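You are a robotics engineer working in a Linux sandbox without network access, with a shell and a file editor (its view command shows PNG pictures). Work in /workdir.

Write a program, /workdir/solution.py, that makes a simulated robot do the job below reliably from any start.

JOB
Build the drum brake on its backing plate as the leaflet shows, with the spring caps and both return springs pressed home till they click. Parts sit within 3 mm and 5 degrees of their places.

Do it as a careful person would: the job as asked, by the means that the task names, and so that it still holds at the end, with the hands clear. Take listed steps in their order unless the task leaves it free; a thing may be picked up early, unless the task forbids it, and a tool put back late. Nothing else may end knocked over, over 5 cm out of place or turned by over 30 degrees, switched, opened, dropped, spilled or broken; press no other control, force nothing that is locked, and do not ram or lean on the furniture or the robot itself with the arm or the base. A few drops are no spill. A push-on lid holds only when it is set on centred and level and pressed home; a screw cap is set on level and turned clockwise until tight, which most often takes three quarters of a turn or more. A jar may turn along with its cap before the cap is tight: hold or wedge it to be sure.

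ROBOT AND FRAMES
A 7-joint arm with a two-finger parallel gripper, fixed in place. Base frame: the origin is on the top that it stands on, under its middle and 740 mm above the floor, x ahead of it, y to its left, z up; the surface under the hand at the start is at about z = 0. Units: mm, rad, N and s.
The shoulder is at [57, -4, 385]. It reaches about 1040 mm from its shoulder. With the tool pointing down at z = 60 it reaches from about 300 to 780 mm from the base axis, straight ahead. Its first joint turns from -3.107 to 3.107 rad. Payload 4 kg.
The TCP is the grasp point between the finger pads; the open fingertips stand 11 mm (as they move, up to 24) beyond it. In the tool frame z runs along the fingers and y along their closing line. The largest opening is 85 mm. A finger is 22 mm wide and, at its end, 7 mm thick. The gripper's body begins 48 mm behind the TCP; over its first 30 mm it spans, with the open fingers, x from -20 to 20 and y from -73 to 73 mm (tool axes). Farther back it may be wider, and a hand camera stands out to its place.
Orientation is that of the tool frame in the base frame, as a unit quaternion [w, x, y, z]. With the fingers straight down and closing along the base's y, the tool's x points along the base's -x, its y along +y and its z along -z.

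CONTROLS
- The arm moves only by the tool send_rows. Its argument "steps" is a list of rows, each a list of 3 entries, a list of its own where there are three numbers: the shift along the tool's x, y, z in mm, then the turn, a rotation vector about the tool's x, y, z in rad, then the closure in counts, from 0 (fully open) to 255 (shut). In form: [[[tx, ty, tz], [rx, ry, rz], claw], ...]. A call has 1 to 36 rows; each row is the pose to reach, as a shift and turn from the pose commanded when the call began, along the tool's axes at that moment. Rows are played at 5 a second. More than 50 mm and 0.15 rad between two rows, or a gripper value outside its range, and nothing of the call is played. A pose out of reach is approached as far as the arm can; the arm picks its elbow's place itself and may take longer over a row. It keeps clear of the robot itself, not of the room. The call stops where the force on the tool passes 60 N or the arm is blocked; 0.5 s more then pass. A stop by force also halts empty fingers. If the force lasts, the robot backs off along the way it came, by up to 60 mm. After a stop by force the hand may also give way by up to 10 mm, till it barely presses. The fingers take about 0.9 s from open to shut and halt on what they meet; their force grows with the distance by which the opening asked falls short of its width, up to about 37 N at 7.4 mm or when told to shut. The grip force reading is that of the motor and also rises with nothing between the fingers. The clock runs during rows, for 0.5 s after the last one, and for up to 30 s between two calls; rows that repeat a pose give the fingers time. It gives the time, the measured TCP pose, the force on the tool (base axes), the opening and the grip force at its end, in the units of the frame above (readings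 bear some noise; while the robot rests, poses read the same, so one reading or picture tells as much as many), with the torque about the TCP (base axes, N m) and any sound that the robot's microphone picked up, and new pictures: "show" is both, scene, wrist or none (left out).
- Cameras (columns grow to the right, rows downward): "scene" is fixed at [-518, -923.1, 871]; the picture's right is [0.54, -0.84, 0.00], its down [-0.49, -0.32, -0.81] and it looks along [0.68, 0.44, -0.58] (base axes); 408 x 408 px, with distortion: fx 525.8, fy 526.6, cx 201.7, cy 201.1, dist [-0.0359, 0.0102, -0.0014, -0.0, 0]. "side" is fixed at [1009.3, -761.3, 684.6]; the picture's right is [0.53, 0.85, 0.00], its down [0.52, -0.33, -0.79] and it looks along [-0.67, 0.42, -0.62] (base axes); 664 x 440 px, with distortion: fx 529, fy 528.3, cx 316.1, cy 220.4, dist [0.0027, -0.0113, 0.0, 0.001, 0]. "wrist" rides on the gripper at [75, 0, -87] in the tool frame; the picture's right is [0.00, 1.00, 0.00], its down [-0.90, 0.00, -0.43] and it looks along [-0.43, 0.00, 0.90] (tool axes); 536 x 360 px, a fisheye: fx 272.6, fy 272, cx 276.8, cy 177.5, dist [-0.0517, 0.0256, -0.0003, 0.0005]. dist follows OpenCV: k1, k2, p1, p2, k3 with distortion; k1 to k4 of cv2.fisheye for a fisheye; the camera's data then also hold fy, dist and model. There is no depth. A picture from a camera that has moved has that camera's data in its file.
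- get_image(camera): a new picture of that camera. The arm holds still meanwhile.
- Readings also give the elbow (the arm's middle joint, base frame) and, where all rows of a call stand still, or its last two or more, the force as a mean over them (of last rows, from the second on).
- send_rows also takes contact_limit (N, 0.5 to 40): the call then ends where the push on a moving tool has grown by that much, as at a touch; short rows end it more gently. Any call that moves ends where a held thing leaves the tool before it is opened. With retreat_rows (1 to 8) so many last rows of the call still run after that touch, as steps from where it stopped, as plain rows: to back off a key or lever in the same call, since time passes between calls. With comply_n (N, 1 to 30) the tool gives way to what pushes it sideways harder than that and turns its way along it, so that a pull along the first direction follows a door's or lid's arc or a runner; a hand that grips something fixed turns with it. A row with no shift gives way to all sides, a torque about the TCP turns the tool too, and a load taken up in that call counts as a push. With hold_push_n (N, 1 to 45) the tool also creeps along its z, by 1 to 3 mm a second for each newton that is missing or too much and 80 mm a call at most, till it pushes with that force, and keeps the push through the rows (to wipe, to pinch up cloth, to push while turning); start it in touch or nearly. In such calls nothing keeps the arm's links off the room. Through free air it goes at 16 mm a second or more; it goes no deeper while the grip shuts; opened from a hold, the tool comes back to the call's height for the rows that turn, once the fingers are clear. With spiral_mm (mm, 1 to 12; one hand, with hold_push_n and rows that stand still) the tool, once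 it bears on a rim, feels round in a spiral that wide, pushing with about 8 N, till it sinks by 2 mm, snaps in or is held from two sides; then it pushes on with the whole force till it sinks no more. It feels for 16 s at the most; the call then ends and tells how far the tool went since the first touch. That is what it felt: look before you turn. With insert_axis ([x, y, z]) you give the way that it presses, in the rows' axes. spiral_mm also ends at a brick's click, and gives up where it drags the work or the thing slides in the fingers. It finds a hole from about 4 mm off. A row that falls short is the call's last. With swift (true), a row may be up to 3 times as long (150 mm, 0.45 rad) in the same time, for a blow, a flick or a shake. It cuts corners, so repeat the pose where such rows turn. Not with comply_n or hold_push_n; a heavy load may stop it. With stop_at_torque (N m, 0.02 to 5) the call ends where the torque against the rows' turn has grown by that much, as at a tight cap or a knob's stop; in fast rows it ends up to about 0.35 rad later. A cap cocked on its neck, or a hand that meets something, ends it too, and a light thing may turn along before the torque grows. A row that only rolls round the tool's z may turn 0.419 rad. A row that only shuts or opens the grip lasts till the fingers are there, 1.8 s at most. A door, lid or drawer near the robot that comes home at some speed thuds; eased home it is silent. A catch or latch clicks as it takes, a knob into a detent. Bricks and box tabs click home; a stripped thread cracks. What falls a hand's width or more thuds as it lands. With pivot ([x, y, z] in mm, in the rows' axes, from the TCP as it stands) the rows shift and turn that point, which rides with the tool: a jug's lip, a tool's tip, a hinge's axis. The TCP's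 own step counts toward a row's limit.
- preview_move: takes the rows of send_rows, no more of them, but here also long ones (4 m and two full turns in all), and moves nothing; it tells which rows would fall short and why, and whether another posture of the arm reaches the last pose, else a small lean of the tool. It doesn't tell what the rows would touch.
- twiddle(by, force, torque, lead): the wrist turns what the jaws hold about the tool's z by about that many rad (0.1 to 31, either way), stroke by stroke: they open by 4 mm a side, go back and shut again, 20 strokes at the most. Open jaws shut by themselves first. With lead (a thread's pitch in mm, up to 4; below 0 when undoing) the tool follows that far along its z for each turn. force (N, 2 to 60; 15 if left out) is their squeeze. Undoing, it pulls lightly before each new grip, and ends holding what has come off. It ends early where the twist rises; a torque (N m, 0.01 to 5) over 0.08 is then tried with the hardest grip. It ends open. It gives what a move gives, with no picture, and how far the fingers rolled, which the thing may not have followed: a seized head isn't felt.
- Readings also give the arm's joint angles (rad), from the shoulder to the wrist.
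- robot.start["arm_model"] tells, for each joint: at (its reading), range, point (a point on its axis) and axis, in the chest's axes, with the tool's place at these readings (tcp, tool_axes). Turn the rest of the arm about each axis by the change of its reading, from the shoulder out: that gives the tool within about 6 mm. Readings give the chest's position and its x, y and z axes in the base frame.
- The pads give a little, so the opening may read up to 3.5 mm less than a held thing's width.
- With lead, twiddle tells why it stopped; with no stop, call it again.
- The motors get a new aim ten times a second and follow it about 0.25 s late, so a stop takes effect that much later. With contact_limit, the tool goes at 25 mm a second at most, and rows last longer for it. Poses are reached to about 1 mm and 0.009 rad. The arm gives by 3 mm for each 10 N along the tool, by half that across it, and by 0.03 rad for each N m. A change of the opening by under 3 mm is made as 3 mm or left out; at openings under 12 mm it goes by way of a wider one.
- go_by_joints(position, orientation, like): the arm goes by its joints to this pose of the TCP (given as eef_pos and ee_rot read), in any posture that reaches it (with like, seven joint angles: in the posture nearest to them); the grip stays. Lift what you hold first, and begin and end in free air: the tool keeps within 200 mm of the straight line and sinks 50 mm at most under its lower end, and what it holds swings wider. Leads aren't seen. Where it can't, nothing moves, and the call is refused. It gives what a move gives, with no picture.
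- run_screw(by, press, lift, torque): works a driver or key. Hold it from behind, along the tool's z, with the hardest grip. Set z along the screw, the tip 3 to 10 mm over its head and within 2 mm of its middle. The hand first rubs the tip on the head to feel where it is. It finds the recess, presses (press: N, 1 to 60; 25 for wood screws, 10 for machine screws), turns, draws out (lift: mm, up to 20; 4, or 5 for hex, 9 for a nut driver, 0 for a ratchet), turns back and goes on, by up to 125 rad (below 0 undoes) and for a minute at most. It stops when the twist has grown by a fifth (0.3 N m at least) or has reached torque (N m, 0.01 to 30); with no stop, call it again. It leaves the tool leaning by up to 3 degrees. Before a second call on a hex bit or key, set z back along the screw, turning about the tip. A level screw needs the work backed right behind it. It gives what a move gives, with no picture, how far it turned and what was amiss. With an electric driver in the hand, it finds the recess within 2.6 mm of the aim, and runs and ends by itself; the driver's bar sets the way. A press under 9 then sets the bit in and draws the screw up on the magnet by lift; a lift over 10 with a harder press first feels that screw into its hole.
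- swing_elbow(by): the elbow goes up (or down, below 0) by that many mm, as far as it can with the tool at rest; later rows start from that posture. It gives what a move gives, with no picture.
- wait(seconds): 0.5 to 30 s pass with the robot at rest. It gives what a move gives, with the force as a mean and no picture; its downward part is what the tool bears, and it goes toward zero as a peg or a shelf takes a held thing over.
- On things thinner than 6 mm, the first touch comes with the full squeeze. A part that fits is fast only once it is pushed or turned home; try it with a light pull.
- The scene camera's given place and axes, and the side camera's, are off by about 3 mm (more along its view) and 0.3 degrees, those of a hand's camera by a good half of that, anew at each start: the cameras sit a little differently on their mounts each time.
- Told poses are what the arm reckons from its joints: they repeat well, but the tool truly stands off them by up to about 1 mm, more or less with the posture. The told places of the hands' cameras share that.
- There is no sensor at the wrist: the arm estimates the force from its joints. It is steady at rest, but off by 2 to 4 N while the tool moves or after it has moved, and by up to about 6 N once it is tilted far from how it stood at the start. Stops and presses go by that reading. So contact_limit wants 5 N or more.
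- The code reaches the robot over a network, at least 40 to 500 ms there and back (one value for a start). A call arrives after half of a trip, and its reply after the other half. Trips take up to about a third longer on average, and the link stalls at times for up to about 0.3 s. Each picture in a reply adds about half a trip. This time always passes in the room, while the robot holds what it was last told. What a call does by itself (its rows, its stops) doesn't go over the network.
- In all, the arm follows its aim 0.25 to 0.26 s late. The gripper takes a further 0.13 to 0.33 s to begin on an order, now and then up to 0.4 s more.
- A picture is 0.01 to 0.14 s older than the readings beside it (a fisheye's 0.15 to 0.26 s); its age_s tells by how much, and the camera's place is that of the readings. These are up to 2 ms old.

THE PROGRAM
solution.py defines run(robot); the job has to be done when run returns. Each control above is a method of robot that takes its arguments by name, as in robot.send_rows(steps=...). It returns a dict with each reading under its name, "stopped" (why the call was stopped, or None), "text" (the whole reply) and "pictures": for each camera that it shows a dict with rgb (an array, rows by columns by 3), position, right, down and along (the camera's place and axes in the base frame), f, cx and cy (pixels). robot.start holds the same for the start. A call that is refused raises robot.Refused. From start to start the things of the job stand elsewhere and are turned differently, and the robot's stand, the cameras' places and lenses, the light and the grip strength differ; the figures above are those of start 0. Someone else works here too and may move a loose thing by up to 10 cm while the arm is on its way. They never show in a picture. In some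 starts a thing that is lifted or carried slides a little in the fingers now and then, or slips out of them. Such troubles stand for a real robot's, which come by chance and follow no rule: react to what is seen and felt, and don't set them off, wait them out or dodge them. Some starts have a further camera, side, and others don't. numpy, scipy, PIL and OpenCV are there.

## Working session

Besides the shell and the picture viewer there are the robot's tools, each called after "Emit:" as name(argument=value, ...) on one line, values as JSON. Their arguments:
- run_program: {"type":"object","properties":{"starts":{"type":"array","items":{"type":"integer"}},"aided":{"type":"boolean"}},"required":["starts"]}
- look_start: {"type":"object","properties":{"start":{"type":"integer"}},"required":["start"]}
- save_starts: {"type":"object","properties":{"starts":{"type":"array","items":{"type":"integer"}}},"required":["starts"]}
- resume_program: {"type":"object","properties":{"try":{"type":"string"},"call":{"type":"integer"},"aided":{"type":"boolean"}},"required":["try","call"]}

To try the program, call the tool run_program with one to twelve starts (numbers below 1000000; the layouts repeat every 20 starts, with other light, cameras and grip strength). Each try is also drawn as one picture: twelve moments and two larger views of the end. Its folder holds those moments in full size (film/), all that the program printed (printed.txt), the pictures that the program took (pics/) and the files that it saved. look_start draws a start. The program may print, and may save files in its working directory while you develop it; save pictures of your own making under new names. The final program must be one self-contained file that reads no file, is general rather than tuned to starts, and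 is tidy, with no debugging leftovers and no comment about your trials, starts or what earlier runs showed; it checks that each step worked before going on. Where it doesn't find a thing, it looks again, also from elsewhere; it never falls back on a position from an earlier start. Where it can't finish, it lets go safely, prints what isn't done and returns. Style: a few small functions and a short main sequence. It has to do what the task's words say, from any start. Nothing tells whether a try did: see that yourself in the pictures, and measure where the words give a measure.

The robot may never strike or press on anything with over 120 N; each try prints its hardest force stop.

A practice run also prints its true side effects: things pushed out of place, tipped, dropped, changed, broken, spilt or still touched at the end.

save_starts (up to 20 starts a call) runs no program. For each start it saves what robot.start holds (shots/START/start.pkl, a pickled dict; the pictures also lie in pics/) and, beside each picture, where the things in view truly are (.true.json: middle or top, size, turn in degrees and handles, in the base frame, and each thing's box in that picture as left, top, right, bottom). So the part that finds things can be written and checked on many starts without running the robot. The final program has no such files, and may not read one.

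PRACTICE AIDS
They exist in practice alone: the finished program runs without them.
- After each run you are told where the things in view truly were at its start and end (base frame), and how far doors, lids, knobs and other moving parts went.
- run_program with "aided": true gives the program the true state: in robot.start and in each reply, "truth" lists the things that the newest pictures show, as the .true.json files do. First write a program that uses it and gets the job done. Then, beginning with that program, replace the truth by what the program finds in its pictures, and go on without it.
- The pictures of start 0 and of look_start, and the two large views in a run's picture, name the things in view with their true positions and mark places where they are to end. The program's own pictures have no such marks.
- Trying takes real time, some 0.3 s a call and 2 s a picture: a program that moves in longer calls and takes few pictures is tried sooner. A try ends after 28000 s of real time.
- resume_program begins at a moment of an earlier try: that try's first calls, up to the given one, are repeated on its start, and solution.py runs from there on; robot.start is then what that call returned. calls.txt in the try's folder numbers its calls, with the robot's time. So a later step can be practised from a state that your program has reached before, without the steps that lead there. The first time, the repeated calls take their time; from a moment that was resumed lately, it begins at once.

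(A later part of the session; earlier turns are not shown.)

View /workdir/pics/scenes.png

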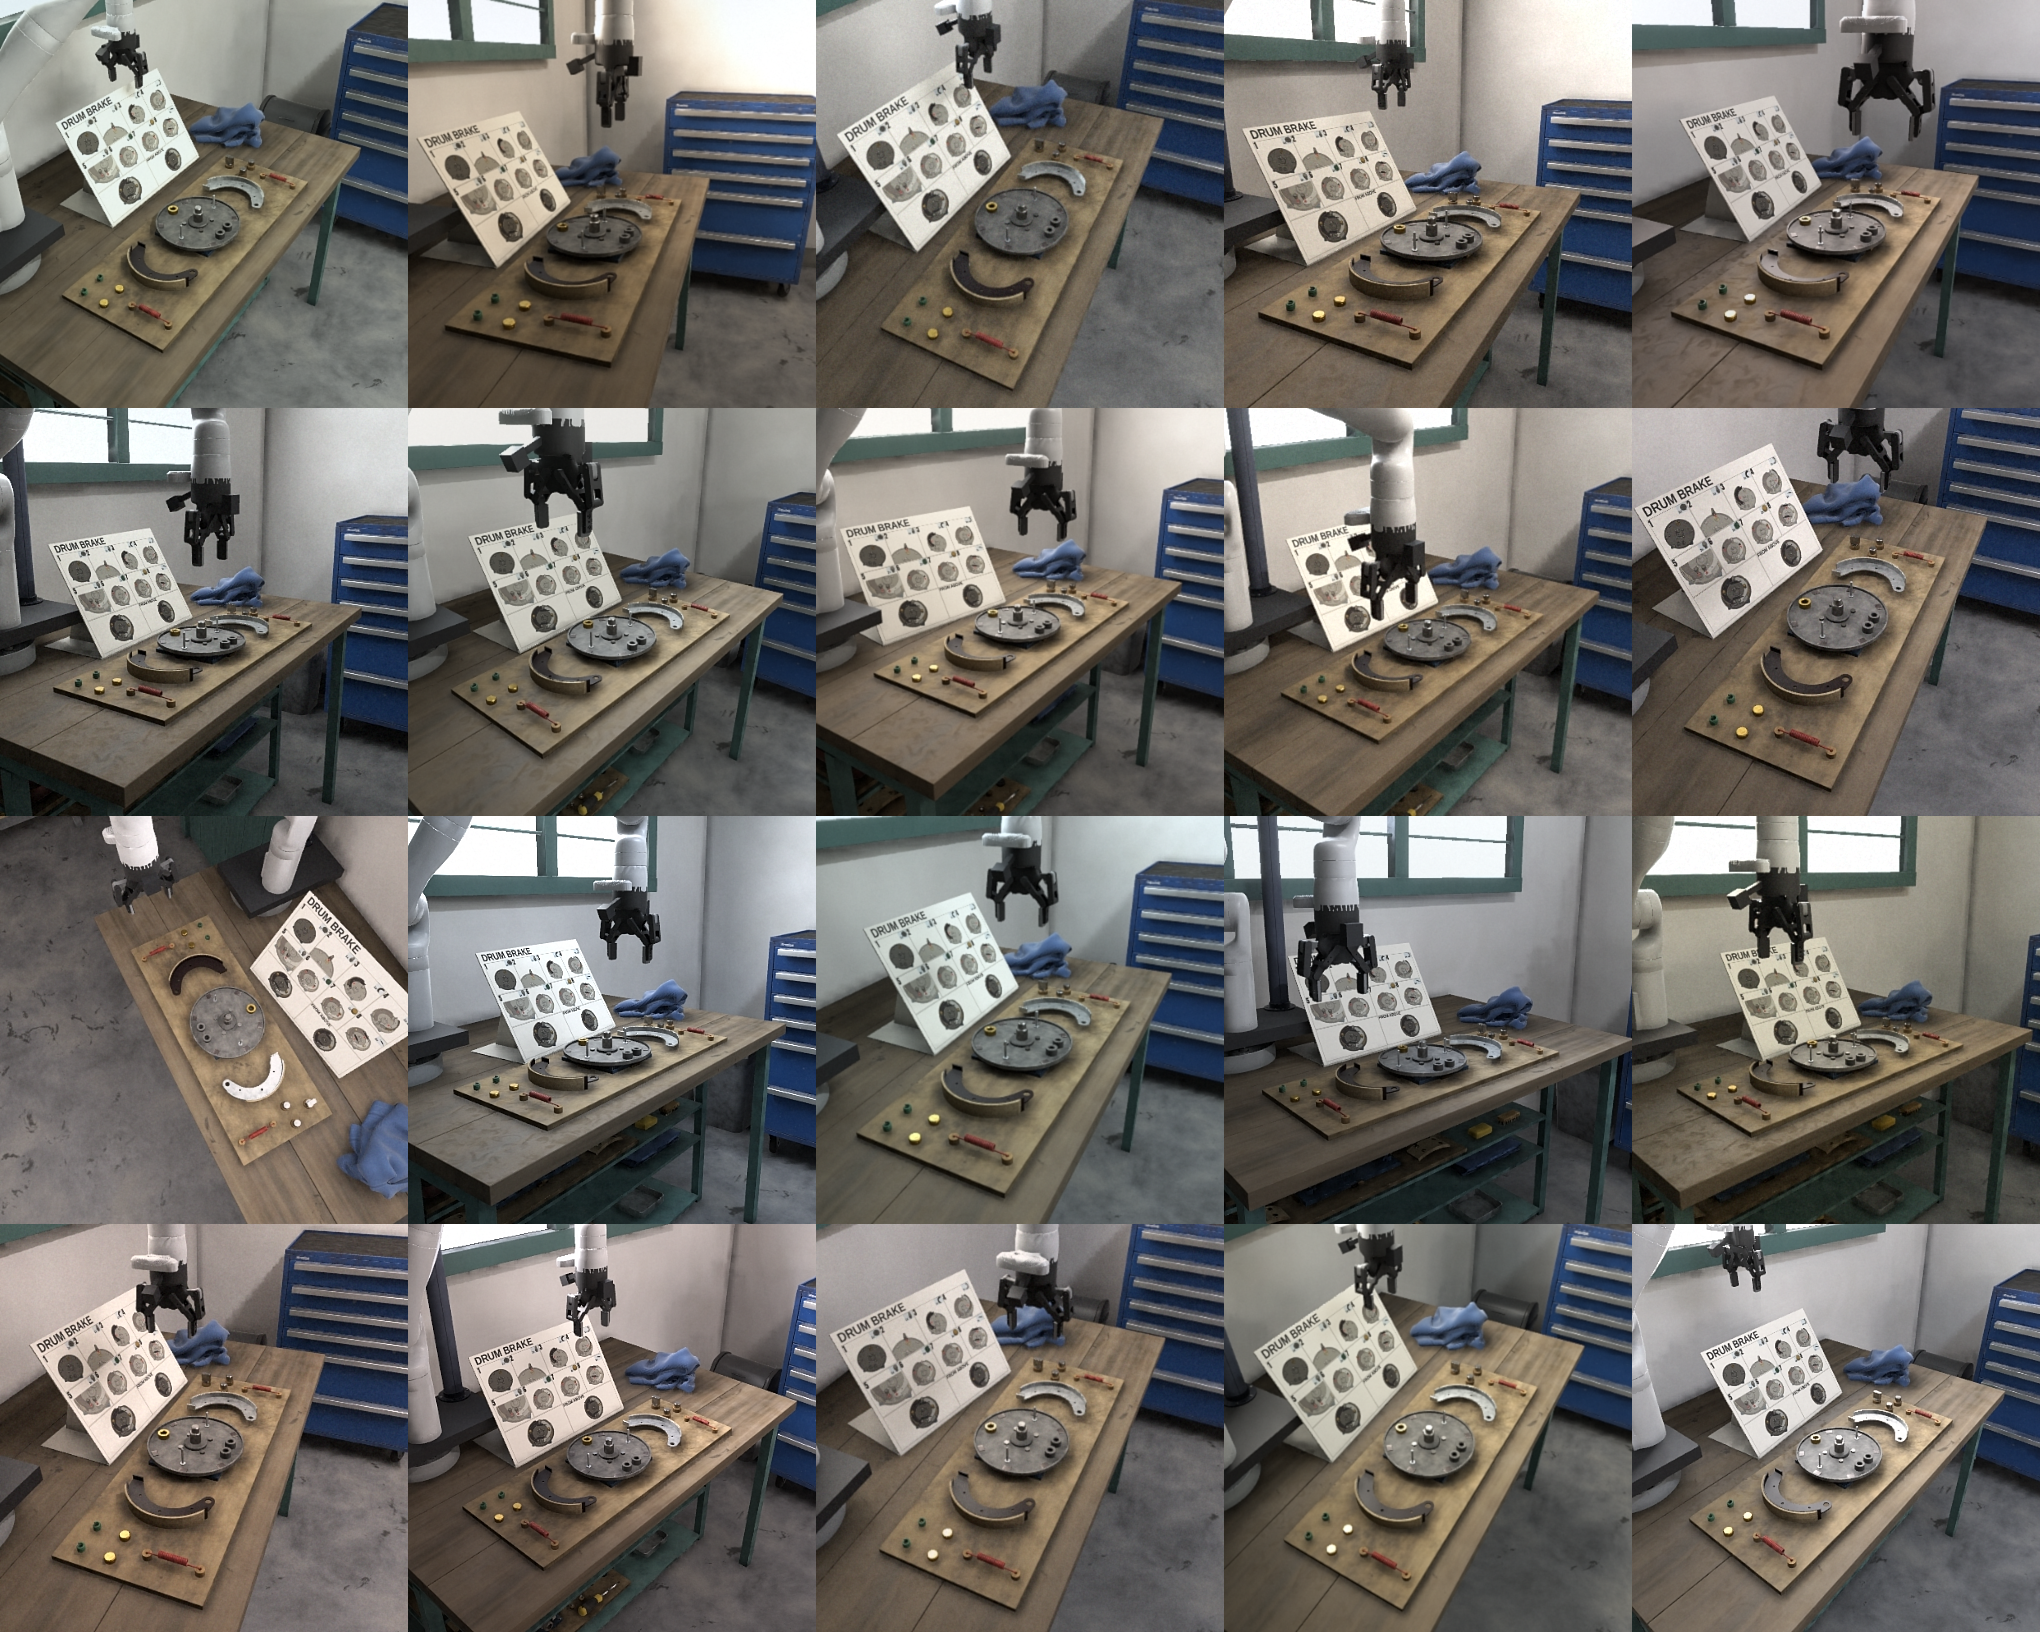

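View /workdir/pics/sides.png

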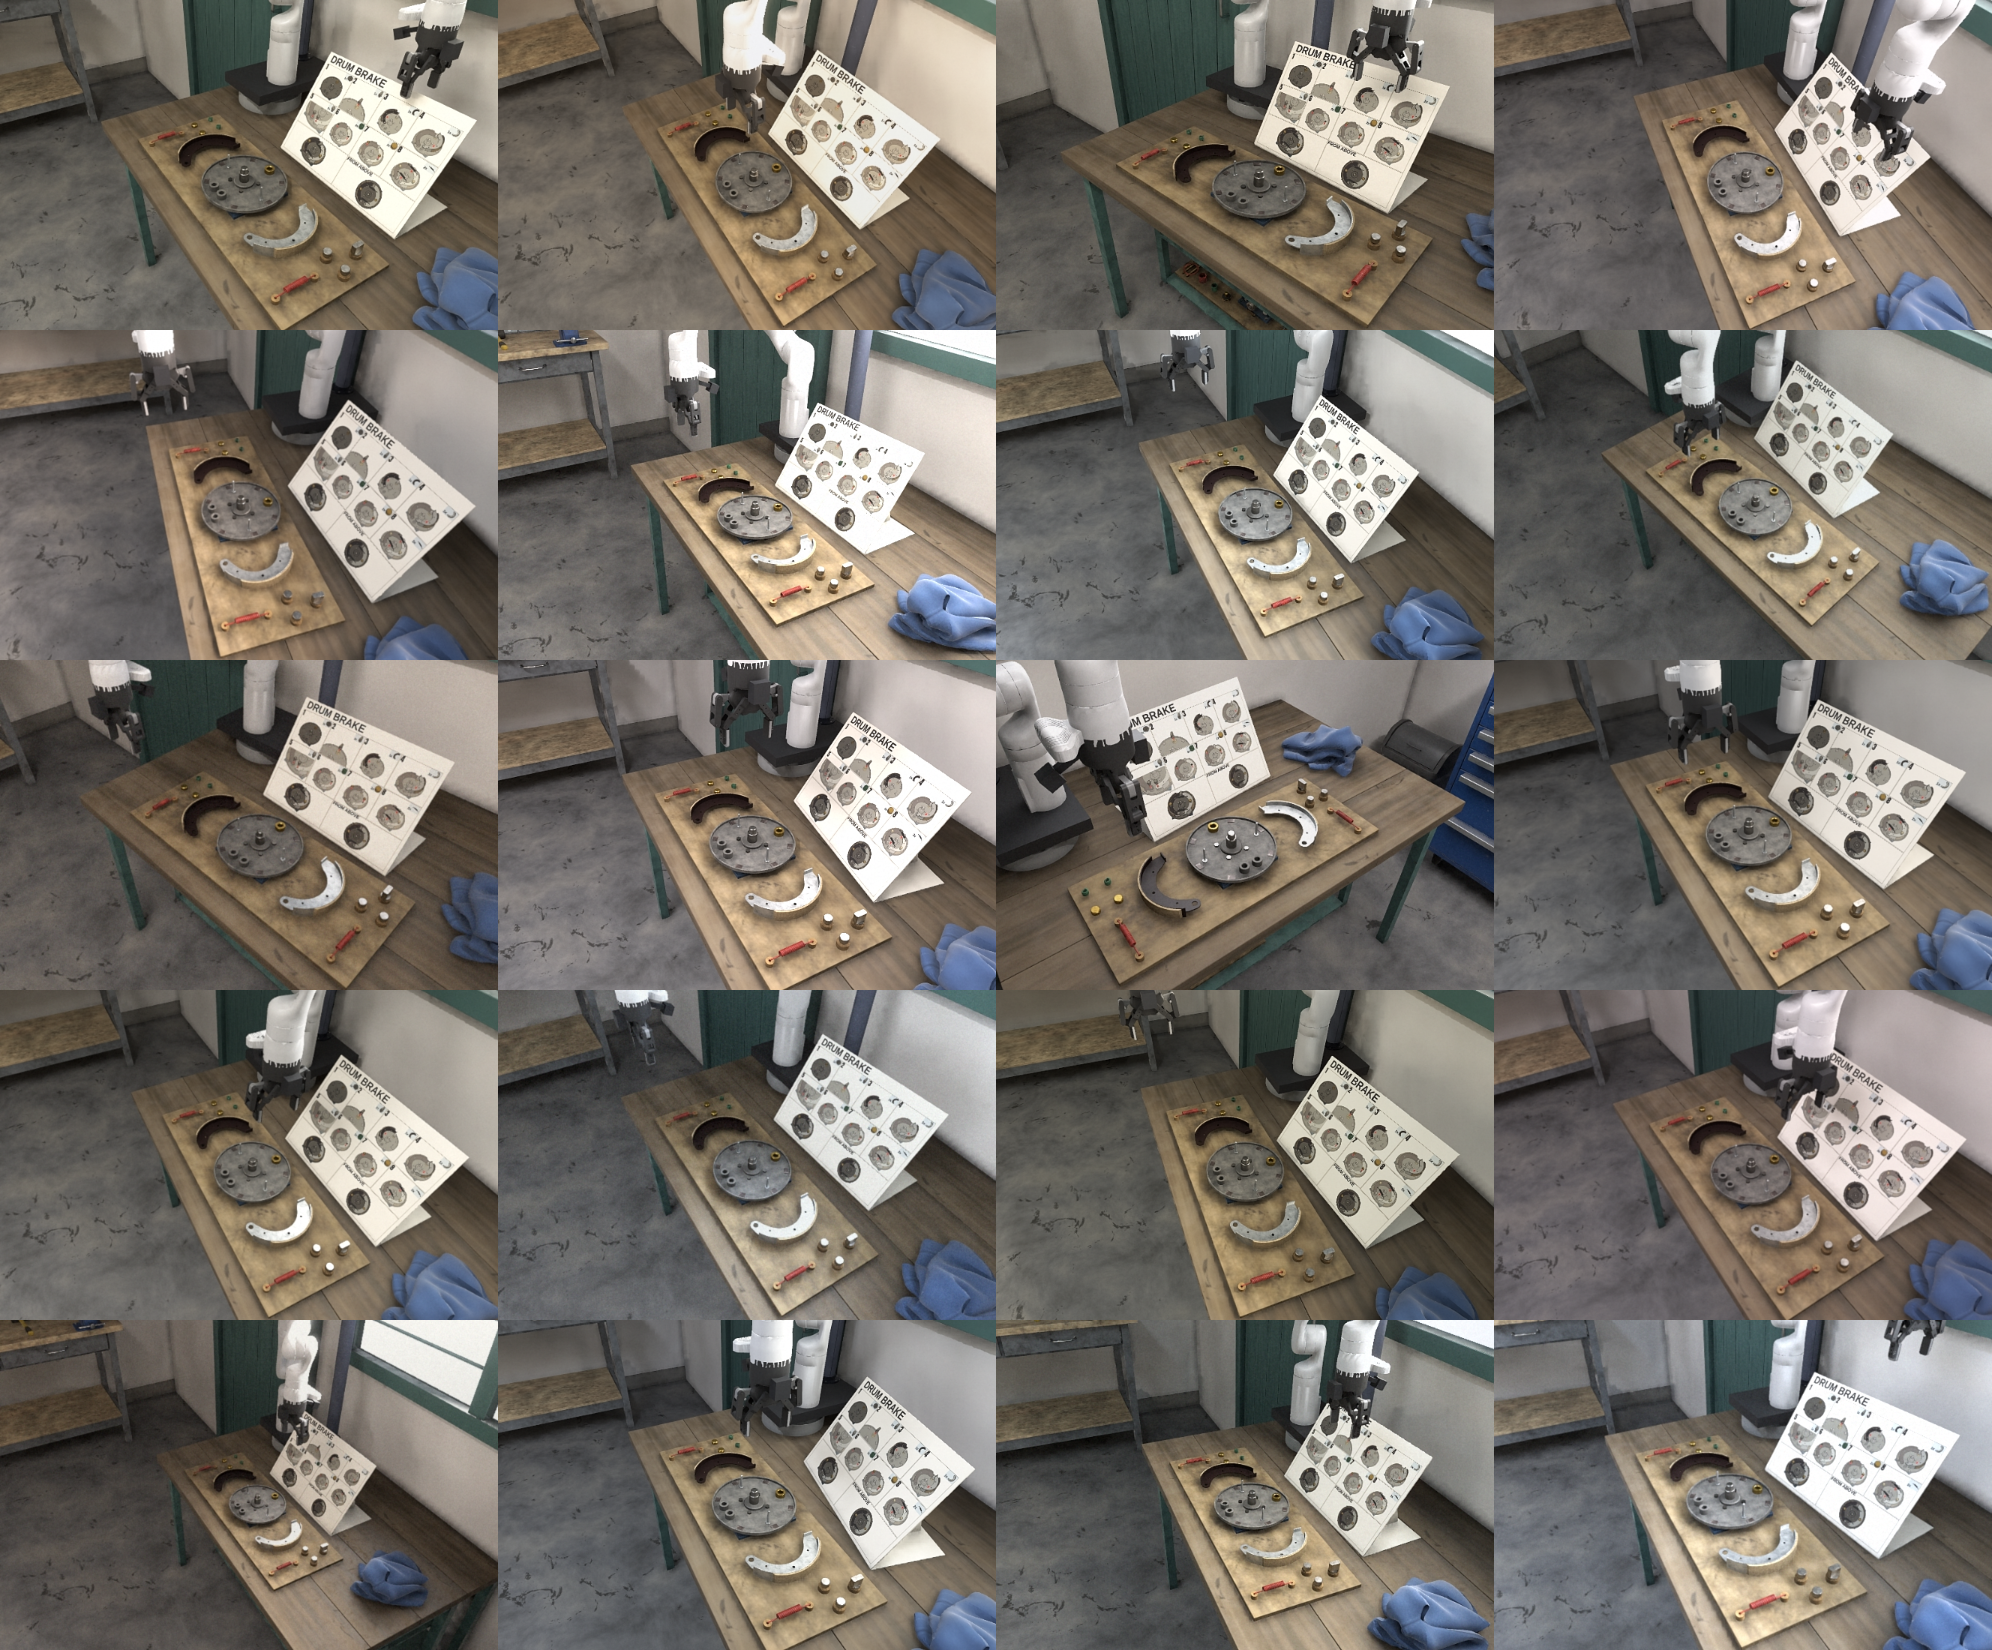

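View /workdir/pics/wrists.png

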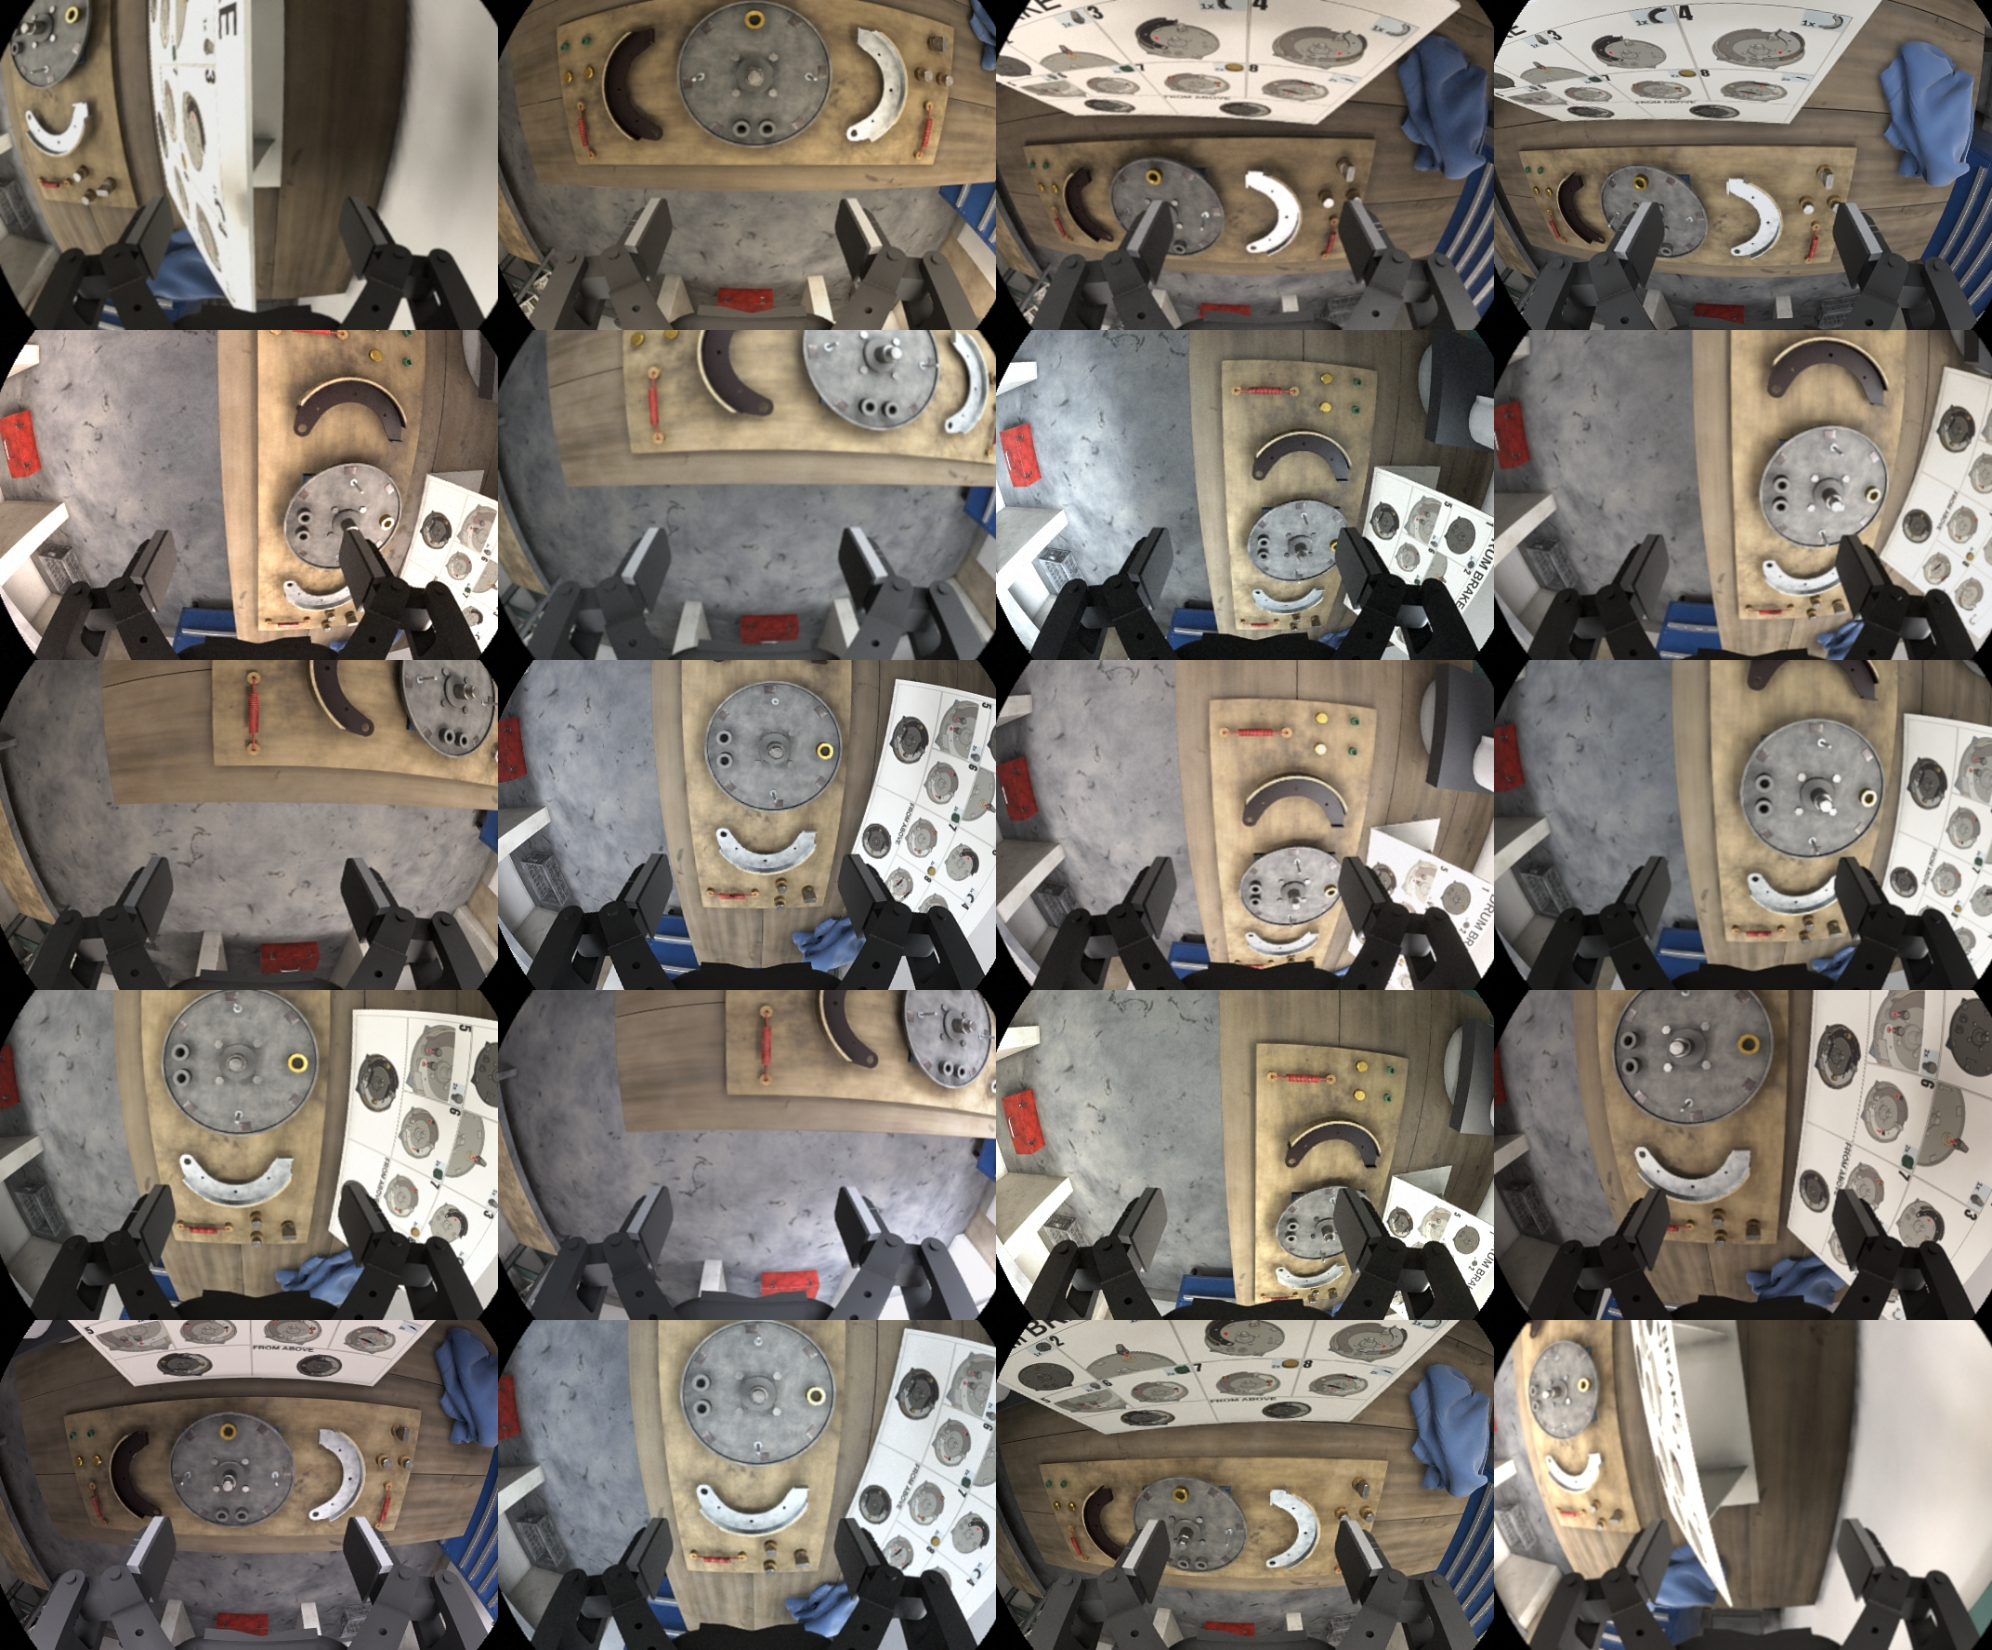

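View /workdir/pics/leaf0.png

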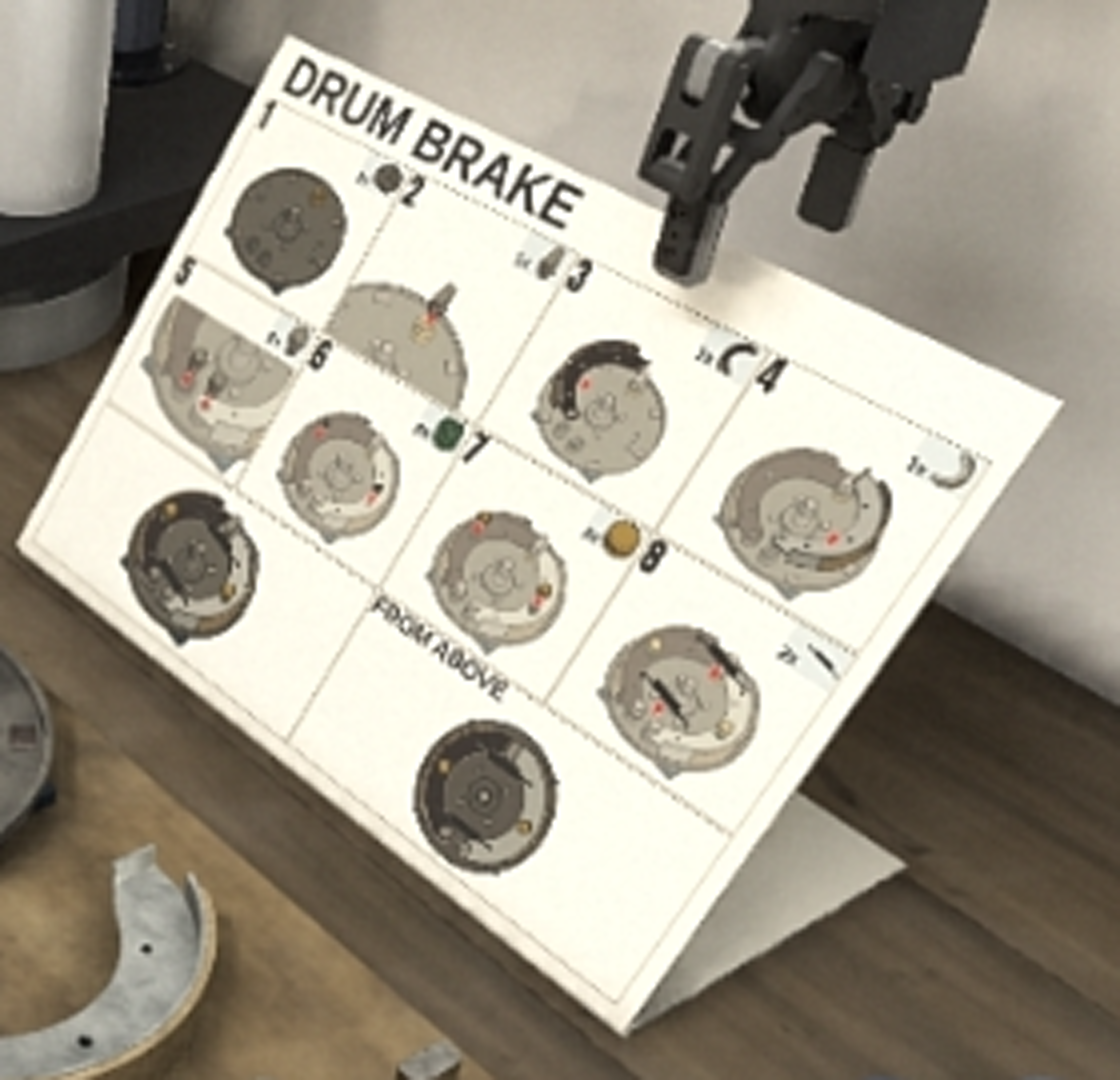

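```bash
mkdir -p /workdir/dev; cd /workdir; cat > dev/base.py <<'EOF'
import numpy as np, cv2
from scipy.spatial.transform import Rotation as Rot

def rot_of(q):
    return Rot.from_quat([q[1], q[2], q[3], q[0]]).as_matrix()

def down(yaw, pitch=0.0):
    """Tool pointing down, its x (the camera's side) toward the heading yaw."""
    c, s = np.cos(yaw), np.sin(yaw)
    R = np.array([[c, s, 0], [s, -c, 0], [0, 0, -1.0]])
    return R @ Rot.from_rotvec([0, pitch, 0]).as_matrix()

class Arm:
    def __init__(s, robot):
        s.r = robot; s.last = robot.start; s.claw = 0
    @property
    def p(s): return np.array(s.last['eef_pos'], float)
    @property
    def R(s): return rot_of(s.last['ee_rot'])
    def move(s, p=None, R=None, claw=None, step=40, hold=0, **kw):
        p0, R0 = s.p, s.R
        p = p0 if p is None else np.array(p, float); R = R0 if R is None else R
        if claw is not None: s.claw = int(claw)
        d = R0.T @ (p - p0); w = Rot.from_matrix(R0.T @ R).as_rotvec()
        n = int(max(1, np.ceil(np.linalg.norm(d) / step), np.ceil(np.linalg.norm(w) / 0.14)))
        rows = [[(d * k / n).tolist(), (w * k / n).tolist(), s.claw] for k in range(1, n + 1)]
        rows += [rows[-1]] * hold
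        s.last = s.r.send_rows(steps=rows, **kw)
        return s.last
EOF
cat > dev/e1.py <<'EOF'
def run(robot):
    a = Arm(robot)
    def shot(cam, look, yaw, tag):
        # put the camera at cam, looking at look
        cam = np.array(cam, float); v = np.array(look, float) - cam
        elev = np.arctan2(np.hypot(v[0], v[1]), -v[2])
        R = down(yaw, -(elev - 0.4428))
        p = cam - R @ np.array([75, 0, -87.])
        r = a.move(p, R, hold=2, show='wrist')
        print(tag, np.round(p), r['eef_pos'], r['stopped'], r['joint angles'], np.round(r['pictures']['wrist']['along'],2))
    a.move([539, 7, 340])
    print(a.last['text'])
    a.move([473, -300, 340], down(-np.pi/2))
    n = np.array([0, -0.83, 0.55]); up = np.array([0, 0.55, 0.83]); c = np.array([473, -60, 133.])
    shot(c + n*290, c, -np.pi/2, 'all')
    for u in (65, -10):
        for x in (-150, -50, 50, 150):
            t = c + up*u + [x, 0, 0]
            shot(t + n*165 + up*0, t, -np.pi/2, f'leaf {u} {x}')
    for x in (-100, 100):
        t = c + up*-85 + [x, 0, 0]
        shot(t + n*165 + up*30, t, -np.pi/2, f'leaf low {x}')
    a.move(a.p + [0, -60, 100], down(-np.pi/2))
    for t in ([675, -290, 25], [675, -422, 25], [561, -352, 27], [370, -345, 40], [370,-415,40],[370,-280,40],[179, -352, 27], [64, -290, 20], [65, -422, 25]):
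        t = np.array(t, float)
        h = 190 if t[0] == 370 else 150
        shot(t + [0, -h*0.47, h], t, -np.pi/2, f'part {t}')
EOF
cat dev/base.py dev/e1.py > solution.py
```

```text
(no output)
```

Emit:
run_program(starts=[0], aided=true)

```text
start 0: the program ran to its end; ended at 23 s after 23 calls; force stops 0; side effects: none; picture: runs/002_start0/film.png
truly, at the start (base frame, mm): brake cam middle [675.0, -260.0, 30.0], turned 0.0 degrees; leading brakeshoe middle [179.0, -352.0, 27.0], turned 0.0 degrees; anchor pin middle [650.0, -320.0, 26.0], turned 0.0 degrees; steady spring middle [90.0, -260.0, 20.0], turned 0.0 degrees; trailing brakeshoe middle [561.0, -352.0, 27.0], turned 0.0 degrees; anchor pin middle [702.0, -320.0, 26.0], turned 0.0 degrees; steady spring middle [38.0, -260.0, 20.0], turned 0.0 degrees; spring cap middle [90.0, -317.0, 17.0], turned 0.0 degrees; return spring middle [65.0, -422.0, 25.0], turned 90.0 degrees; spring cap middle [38.0, -317.0, 17.0], turned 0.0 degrees; return spring middle [675.0, -422.0, 25.0], turned 90.0 degrees; brake leaflet middle [473.0, -51.0, 133.0], turned 0.0 degrees; blue shorts middle [874.0, -155.0, 33.0], its own corners (two of the hem, then the upper outer ends) [[926.0, -163.0, 1.0], [921.0, -46.0, 1.0], [813.0, -32.0, 3.0], [786.0, -181.0, 3.0]], the middle of its top edge [858.0, -76.0, 1.0], 18% lying open
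truly, at the end (base frame, mm): brake cam middle [675.0, -260.0, 30.0], turned 0.0 degrees; leading brakeshoe middle [179.0, -352.0, 27.0], turned 0.0 degrees; anchor pin middle [650.0, -320.0, 26.0], turned 0.0 degrees; steady spring middle [90.0, -260.0, 20.0], turned 0.0 degrees; trailing brakeshoe middle [561.0, -352.0, 27.0], turned 0.0 degrees; anchor pin middle [702.0, -320.0, 26.0], turned 0.0 degrees; steady spring middle [38.0, -260.0, 20.0], turned 0.0 degrees; spring cap middle [90.0, -317.0, 17.0], turned 0.0 degrees; return spring middle [65.0, -422.0, 25.0], turned 90.0 degrees; spring cap middle [38.0, -317.0, 17.0], turned 0.0 degrees; return spring middle [675.0, -422.0, 25.0], turned 90.0 degrees; brake leaflet middle [473.0, -51.0, 133.0], turned 0.0 degrees; backing plate middle [370.0, -345.0, 47.0], turned 0.0 degrees; brake board middle [370.0, -355.0, 12.0], turned 0.0 degrees
2, 2.049, 3.054] [ 0.34  0.33 -0.88]
leaf 65 -50 [423. -52. 242.] [489.7, -115.1, 327.8] None [-0.908, 1.374, -2.124, 1.618, 1.297, 2.037, 3.061] [ 0.34  0.35 -0.87]
leaf 65 50 [523. -52. 242.] [489.4, -113.3, 325.8] None [-0.901, 1.391, -2.143, 1.63, 1.309, 2.049, 3.056] [ 0.34  0.36 -0.87]
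leaf 65 150 [623. -52. 242.] [490.3, -111.5, 324.8] None [-0.897, 1.393, -2.142, 1.63, 1.311, 2.047, 3.061] [ 0.34  0.36 -0.87]
leaf -10 -150 [323. -93. 180.] [481.6, -109.5, 317.6] None [-0.913, 1.431, -2.176, 1.677, 1.309, 2.049, 3.067] [ 0.34  0.39 -0.86]
leaf -10 -50 [423. -93. 180.] [479.2, -107.7, 315.5] None [-0.918, 1.438, -2.18, 1.693, 1.307, 2.042, 3.065] [ 0.34  0.4  -0.85]
leaf -10 50 [523. -93. 180.] [479.3, -107.2, 313.9] None [-0.918, 1.44, -2.178, 1.695, 1.309, 2.04, 3.063] [ 0.34  0.4  -0.85]
leaf -10 150 [623. -93. 180.] [479.8, -106.3, 312.4] None [-0.915, 1.452, -2.192, 1.703, 1.319, 2.046, 3.06] [ 0.34  0.4  -0.85]
leaf low -100 [ 373. -126.  123.] [477.1, -105.0, 308.9] None [-0.916, 1.457, -2.189, 1.717, 1.316, 2.044, 3.058] [ 0.34  0.4  -0.85]
leaf low 100 [ 573. -126.  123.] [477.2, -104.7, 307.6] None [-0.92, 1.464, -2.192, 1.724, 1.319, 2.039, 3.067] [ 0.34  0.41 -0.85]
part [ 675. -290.   25.] [ 675. -286.   88.] [476.4, -104.3, 306.8] None [-0.915, 1.471, -2.203, 1.728, 1.323, 2.049, 3.06] [ 0.34  0.41 -0.85]
part [ 675. -422.   25.] [ 675. -418.   88.] [476.7, -105.1, 305.7] None [-0.916, 1.471, -2.199, 1.733, 1.33, 2.047, 3.06] [ 0.34  0.41 -0.85]
part [ 561. -352.   27.] [ 561. -348.   90.] [476.9, -104.8, 304.7] None [-0.916, 1.473, -2.197, 1.735, 1.332, 2.047, 3.06] [ 0.34  0.41 -0.85]
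part [ 370. -345.   40.] [ 370. -360.  143.] [474.7, -106.3, 302.6] None [-0.922, 1.477, -2.197, 1.744, 1.332, 2.046, 3.058] [ 0.34  0.41 -0.85]
part [ 370. -415.   40.] [ 370. -430.  143.] [473.6, -107.1, 301.7] None [-0.927, 1.48, -2.197, 1.749, 1.33, 2.044, 3.058] [ 0.34  0.41 -0.85]
part [ 370. -280.   40.] [ 370. -295.  143.] [471.7, -108.3, 300.4] None [-0.93, 1.48, -2.196, 1.761, 1.333, 2.044, 3.063] [ 0.34  0.4  -0.85]
part [ 179. -352.   27.] [ 179. -348.   90.] [464.0, -111.7, 295.3] None [-0.949, 1.492, -2.197, 1.789, 1.326, 2.042, 3.065] [ 0.34  0.41 -0.85]
part [  64. -290.   20.] [  64. -286.   83.] [451.5, -115.5, 288.6] None [-0.972, 1.501, -2.197, 1.831, 1.316, 2.042, 3.063] [ 0.33  0.4  -0.85]
part [  65. -422.   25.] [  65. -418.   88.] [444.0, -118.8, 285.5] None [-0.991, 1.508, -2.201, 1.854, 1.309, 2.042, 3.068] [ 0.33  0.41 -0.85]
```

```bash
cd /workdir; ls runs/ runs/002_start0 runs/002_start0/*/ | head -60; head -30 runs/002_start0/printed.txt; head -8 runs/002_start0/calls.txt | cut -c1-300; python3 -c "
import pickle
for i in range(20):
    s=pickle.load(open(f'shots/{i}/start.pkl','rb'))
    print(i,s['eef_pos'],s['joint angles'],s['elbow'], s['arm_model']['range'][3], s['arm_model']['point'][0])
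"
```

```text
runs/:
002_start0

runs/002_start0:
calls.txt
film
film.png
pics
printed.txt
solution.py

runs/002_start0/film/:
00_0s.png
01_0s.png
02_5s.png
03_5s.png
04_11s.png
05_11s.png
06_16s.png
07_16s.png
08_22s.png
09_22s.png
10_23s.png
11_23s.png

runs/002_start0/pics/:
000_scene.json
000_scene.png
000_side.json
000_side.png
000_wrist.json
000_wrist.png
003_wrist.json
003_wrist.png
004_wrist.json
004_wrist.png
006_wrist.json
006_wrist.png
007_wrist.json
007_wrist.png
008_wrist.json
008_wrist.png
009_wrist.json
009_wrist.png
010_wrist.json
010_wrist.png
011_wrist.json
011_wrist.png
013_wrist.json
013_wrist.png
014_wrist.json
014_wrist.png
015_wrist.json
015_wrist.png
017_wrist.json
017_wrist.png
018_wrist.json
018_wrist.png
020_wrist.json
020_wrist.png
time: 1.2
eef_pos: [539.1, 6.6, 340.5]
ee_rot: [0.001, 0.001, 1.0, 0.001]
contact_force: [-0.6, 0.2, 0.4]
torque: [0.01, -0.15, -0.06]
finger_gap: 85.2
gripper_force: 0.1
joint angles: [-0.62, 0.747, -1.194, 1.456, 0.695, 1.403, 2.55]
elbow: [282.9, -171.1, 698.0]
joints allow a turn about the tool's z of: [6.283, -0.873]
chest position: [-0.0, -0.1, 384.9]
chest axes: [[1.0, 0.0, 0.0], [0.0, 1.0, 0.0], [0.0, 0.0, 1.0]]
all [ 473. -192.  257.] [509.9, -125.7, 339.0] None [-0.871, 1.312, -2.049, 1.504, 1.311, 2.042, 3.06] [ 0.34  0.28 -0.9 ]
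leaf 65 -150 [323. -52. 242.] [492.2, -118.1, 330.9] None [-0.897, 1.361, -2.115, 1.599, 1.302, 2.049, 3.054] [ 0.34  0.33 -0.88]
leaf 65 -50 [423. -52. 242.] [489.7, -115.1, 327.8] None [-0.908, 1.374, -2.124, 1.618, 1.297, 2.037, 3.061] [ 0.34  0.35 -0.87]
leaf 65 50 [523. -52. 242.] [489.4, -113.3, 325.8] None [-0.901, 1.391, -2.143, 1.63, 1.309, 2.049, 3.056] [ 0.34  0.36 -0.87]
leaf 65 150 [623. -52. 242.] [490.3, -111.5, 324.8] None [-0.897, 1.393, -2.142, 1.63, 1.311, 2.047, 3.061] [ 0.34  0.36 -0.87]
leaf -10 -150 [323. -93. 180.] [481.6, -109.5, 317.6] None [-0.913, 1.431, -2.176, 1.677, 1.309, 2.049, 3.067] [ 0.34  0.39 -0.86]
leaf -10 -50 [423. -93. 180.] [479.2, -107.7, 315.5] None [-0.918, 1.438, -2.18, 1.693, 1.307, 2.042, 3.065] [ 0.34  0.4  -0.85]
leaf -10 50 [523. -93. 180.] [479.3, -107.2, 313.9] None [-0.918, 1.44, -2.178, 1.695, 1.309, 2.04, 3.063] [ 0.34  0.4  -0.85]
leaf -10 150 [623. -93. 180.] [479.8, -106.3, 312.4] None [-0.915, 1.452, -2.192, 1.703, 1.319, 2.046, 3.06] [ 0.34  0.4  -0.85]
leaf low -100 [ 373. -126.  123.] [477.1, -105.0, 308.9] None [-0.916, 1.457, -2.189, 1.717, 1.316, 2.044, 3.058] [ 0.34  0.4  -0.85]
leaf low 100 [ 573. -126.  123.] [477.2, -104.7, 307.6] None [-0.92, 1.464, -2.192, 1.724, 1.319, 2.039, 3.067] [ 0.34  0.41 -0.85]
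part [ 675. -290.   25.] [ 675. -286.   88.] [476.4, -104.3, 306.8] None [-0.915, 1.471, -2.203, 1.728, 1.323, 2.049, 3.06] [ 0.34  0.41 -0.85]
part [ 675. -422.   25.] [ 675. -418.   88.] [476.7, -105.1, 305.7] None [-0.916, 1.471, -2.199, 1.733, 1.33, 2.047, 3.06] [ 0.34  0.41 -0.85]
part [ 561. -352.   27.] [ 561. -348.   90.] [476.9, -104.8, 304.7] None [-0.916, 1.473, -2.197, 1.735, 1.332, 2.047, 3.06] [ 0.34  0.41 -0.85]
part [ 370. -345.   40.] [ 370. -360.  143.] [474.7, -106.3, 302.6] None [-0.922, 1.477, -2.197, 1.744, 1.332, 2.046, 3.058] [ 0.34  0.41 -0.85]
part [ 370. -415.   40.] [ 370. -430.  143.] [473.6, -107.1, 301.7] None [-0.927, 1.48, -2.197, 1.749, 1.33, 2.044, 3.058] [ 0.34  0.41 -0.85]
part [ 370. -280.   40.] [ 370. -295.  143.] [471.7, -108.3, 300.4] None [-0.93, 1.48, -2.196, 1.761, 1.333, 2.044, 3.063] [ 0.34  0.4  -0.85]
part [ 179. -352.   27.] [ 179. -348.   90.] [464.0, -111.7, 295.3] None [-0.949, 1.492, -2.197, 1.789, 1.326, 2.042, 3.065] [ 0.34  0.41 -0.85]
1 1.2 s send_rows
2 3.4 s send_rows
3 4.3 s send_rows
4 5.2 s send_rows
5 6.1 s send_rows
6 7.0 s send_rows
7 7.9 s send_rows
8 8.8 s send_rows
0 [539.5, 7.5, 274.7] [-0.607, 0.822, -1.141, 1.567, 0.773, 1.262, 2.482] [304.9, -181.1, 675.0] [0.03491, 2.53073] [60.0, 0.0, -128.3]
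1 [438.7, 320.2, 296.0] [0.588, 0.546, -0.176, 1.494, 0.103, 1.11, 2.356] [243.8, 116.0, 745.0] [0.03491, 2.53073] [60.0, 0.0, -128.3]
2 [212.1, 476.8, 284.8] [1.15, 0.567, -0.176, 1.497, 0.106, 1.086, 1.794] [156.8, 203.1, 740.0] [0.03491, 2.53073] [60.0, 0.0, -128.3]
3 [194.7, 501.0, 294.4] [1.271, 0.59, -0.059, 1.412, 0.037, 1.141, 1.806] [133.9, 222.3, 735.0] [0.03491, 2.53073] [60.0, 0.0, -128.3]
4 [224.7, -494.8, 293.6] [-1.176, 0.592, 0.126, 1.408, -0.077, 1.145, -1.831] [144.9, -219.9, 733.0] [0.03491, 2.53073] [60.0, 0.0, -128.3]
5 [521.5, 151.9, 272.1] [-0.136, 0.67, -0.756, 1.555, 0.496, 1.115, 2.409] [315.0, -42.0, 717.1] [0.03491, 2.53073] [60.0, 0.0, -128.3]
6 [127.5, -441.3, 357.3] [-1.374, 0.368, 0.068, 1.56, -0.026, 1.213, -1.696] [84.1, -150.0, 776.9] [0.03491, 2.53073] [60.0, 0.0, -128.3]
7 [281.5, -464.7, 298.0] [-1.094, 0.574, 0.058, 1.426, -0.035, 1.143, -1.984] [160.0, -206.0, 738.0] [0.03491, 2.53073] [60.0, 0.0, -128.3]
8 [543.5, 19.5, 264.2] [-0.536, 0.785, -1.021, 1.571, 0.709, 1.192, 2.513] [307.9, -157.1, 685.9] [0.03491, 2.53073] [60.0, 0.0, -128.3]
9 [386.5, -375.2, 337.0] [-0.806, 0.499, 0.08, 1.422, -0.042, 1.222, -2.25] [196.3, -149.9, 754.0] [0.03491, 2.53073] [60.0, 0.0, -128.3]
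10 [108.8, -423.5, 327.7] [-1.407, 0.353, 0.072, 1.689, -0.028, 1.1, -1.655] [78.1, -145.0, 779.9] [0.03491, 2.53073] [60.0, 0.0, -128.3]
11 [332.6, -437.1, 277.8] [-0.979, 0.595, 0.059, 1.457, -0.038, 1.089, -2.094] [186.8, -198.8, 732.9] [0.03491, 2.53073] [60.0, 0.0, -128.3]
12 [418.1, -318.8, 287.6] [-0.644, 0.51, 0.131, 1.578, -0.075, 1.059, -2.346] [222.0, -128.2, 751.9] [0.03491, 2.53073] [60.0, 0.0, -128.3]
13 [543.7, -0.7, 276.0] [-0.562, 0.749, -0.981, 1.553, 0.653, 1.196, 2.599] [295.0, -156.9, 696.8] [0.03491, 2.53073] [60.0, 0.0, -128.3]
14 [83.1, -501.9, 333.8] [-1.471, 0.513, 0.089, 1.408, -0.045, 1.222, -1.578] [75.0, -206.9, 750.8] [0.03491, 2.53073] [60.0, 0.0, -128.3]
15 [443.5, -263.7, 264.8] [-0.375, 0.522, 0.342, 1.667, -0.201, 0.99, -2.353] [255.1, -83.0, 748.0] [0.03491, 2.53073] [60.0, 0.0, -128.3]
16 [296.6, 367.1, 339.1] [0.923, 0.368, -0.099, 1.628, 0.038, 1.145, 2.114] [155.1, 117.1, 778.0] [0.03491, 2.53073] [60.0, 0.0, -128.3]
17 [415.7, -350.7, 294.5] [-0.74, 0.543, 0.065, 1.492, -0.037, 1.107, -2.332] [217.0, -151.2, 744.9] [0.03491, 2.53073] [60.0, 0.0, -128.3]
18 [203.1, 437.2, 305.9] [1.159, 0.456, -0.136, 1.609, 0.068, 1.08, 1.829] [139.1, 167.0, 763.0] [0.03491, 2.53073] [60.0, 0.0, -128.3]
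19 [457.3, 50.7, 370.2] [-0.71, 0.606, -1.361, 1.653, 0.602, 1.384, 2.407] [231.1, -161.1, 734.0] [0.03491, 2.53073] [60.0, 0.0, -128.3]
```

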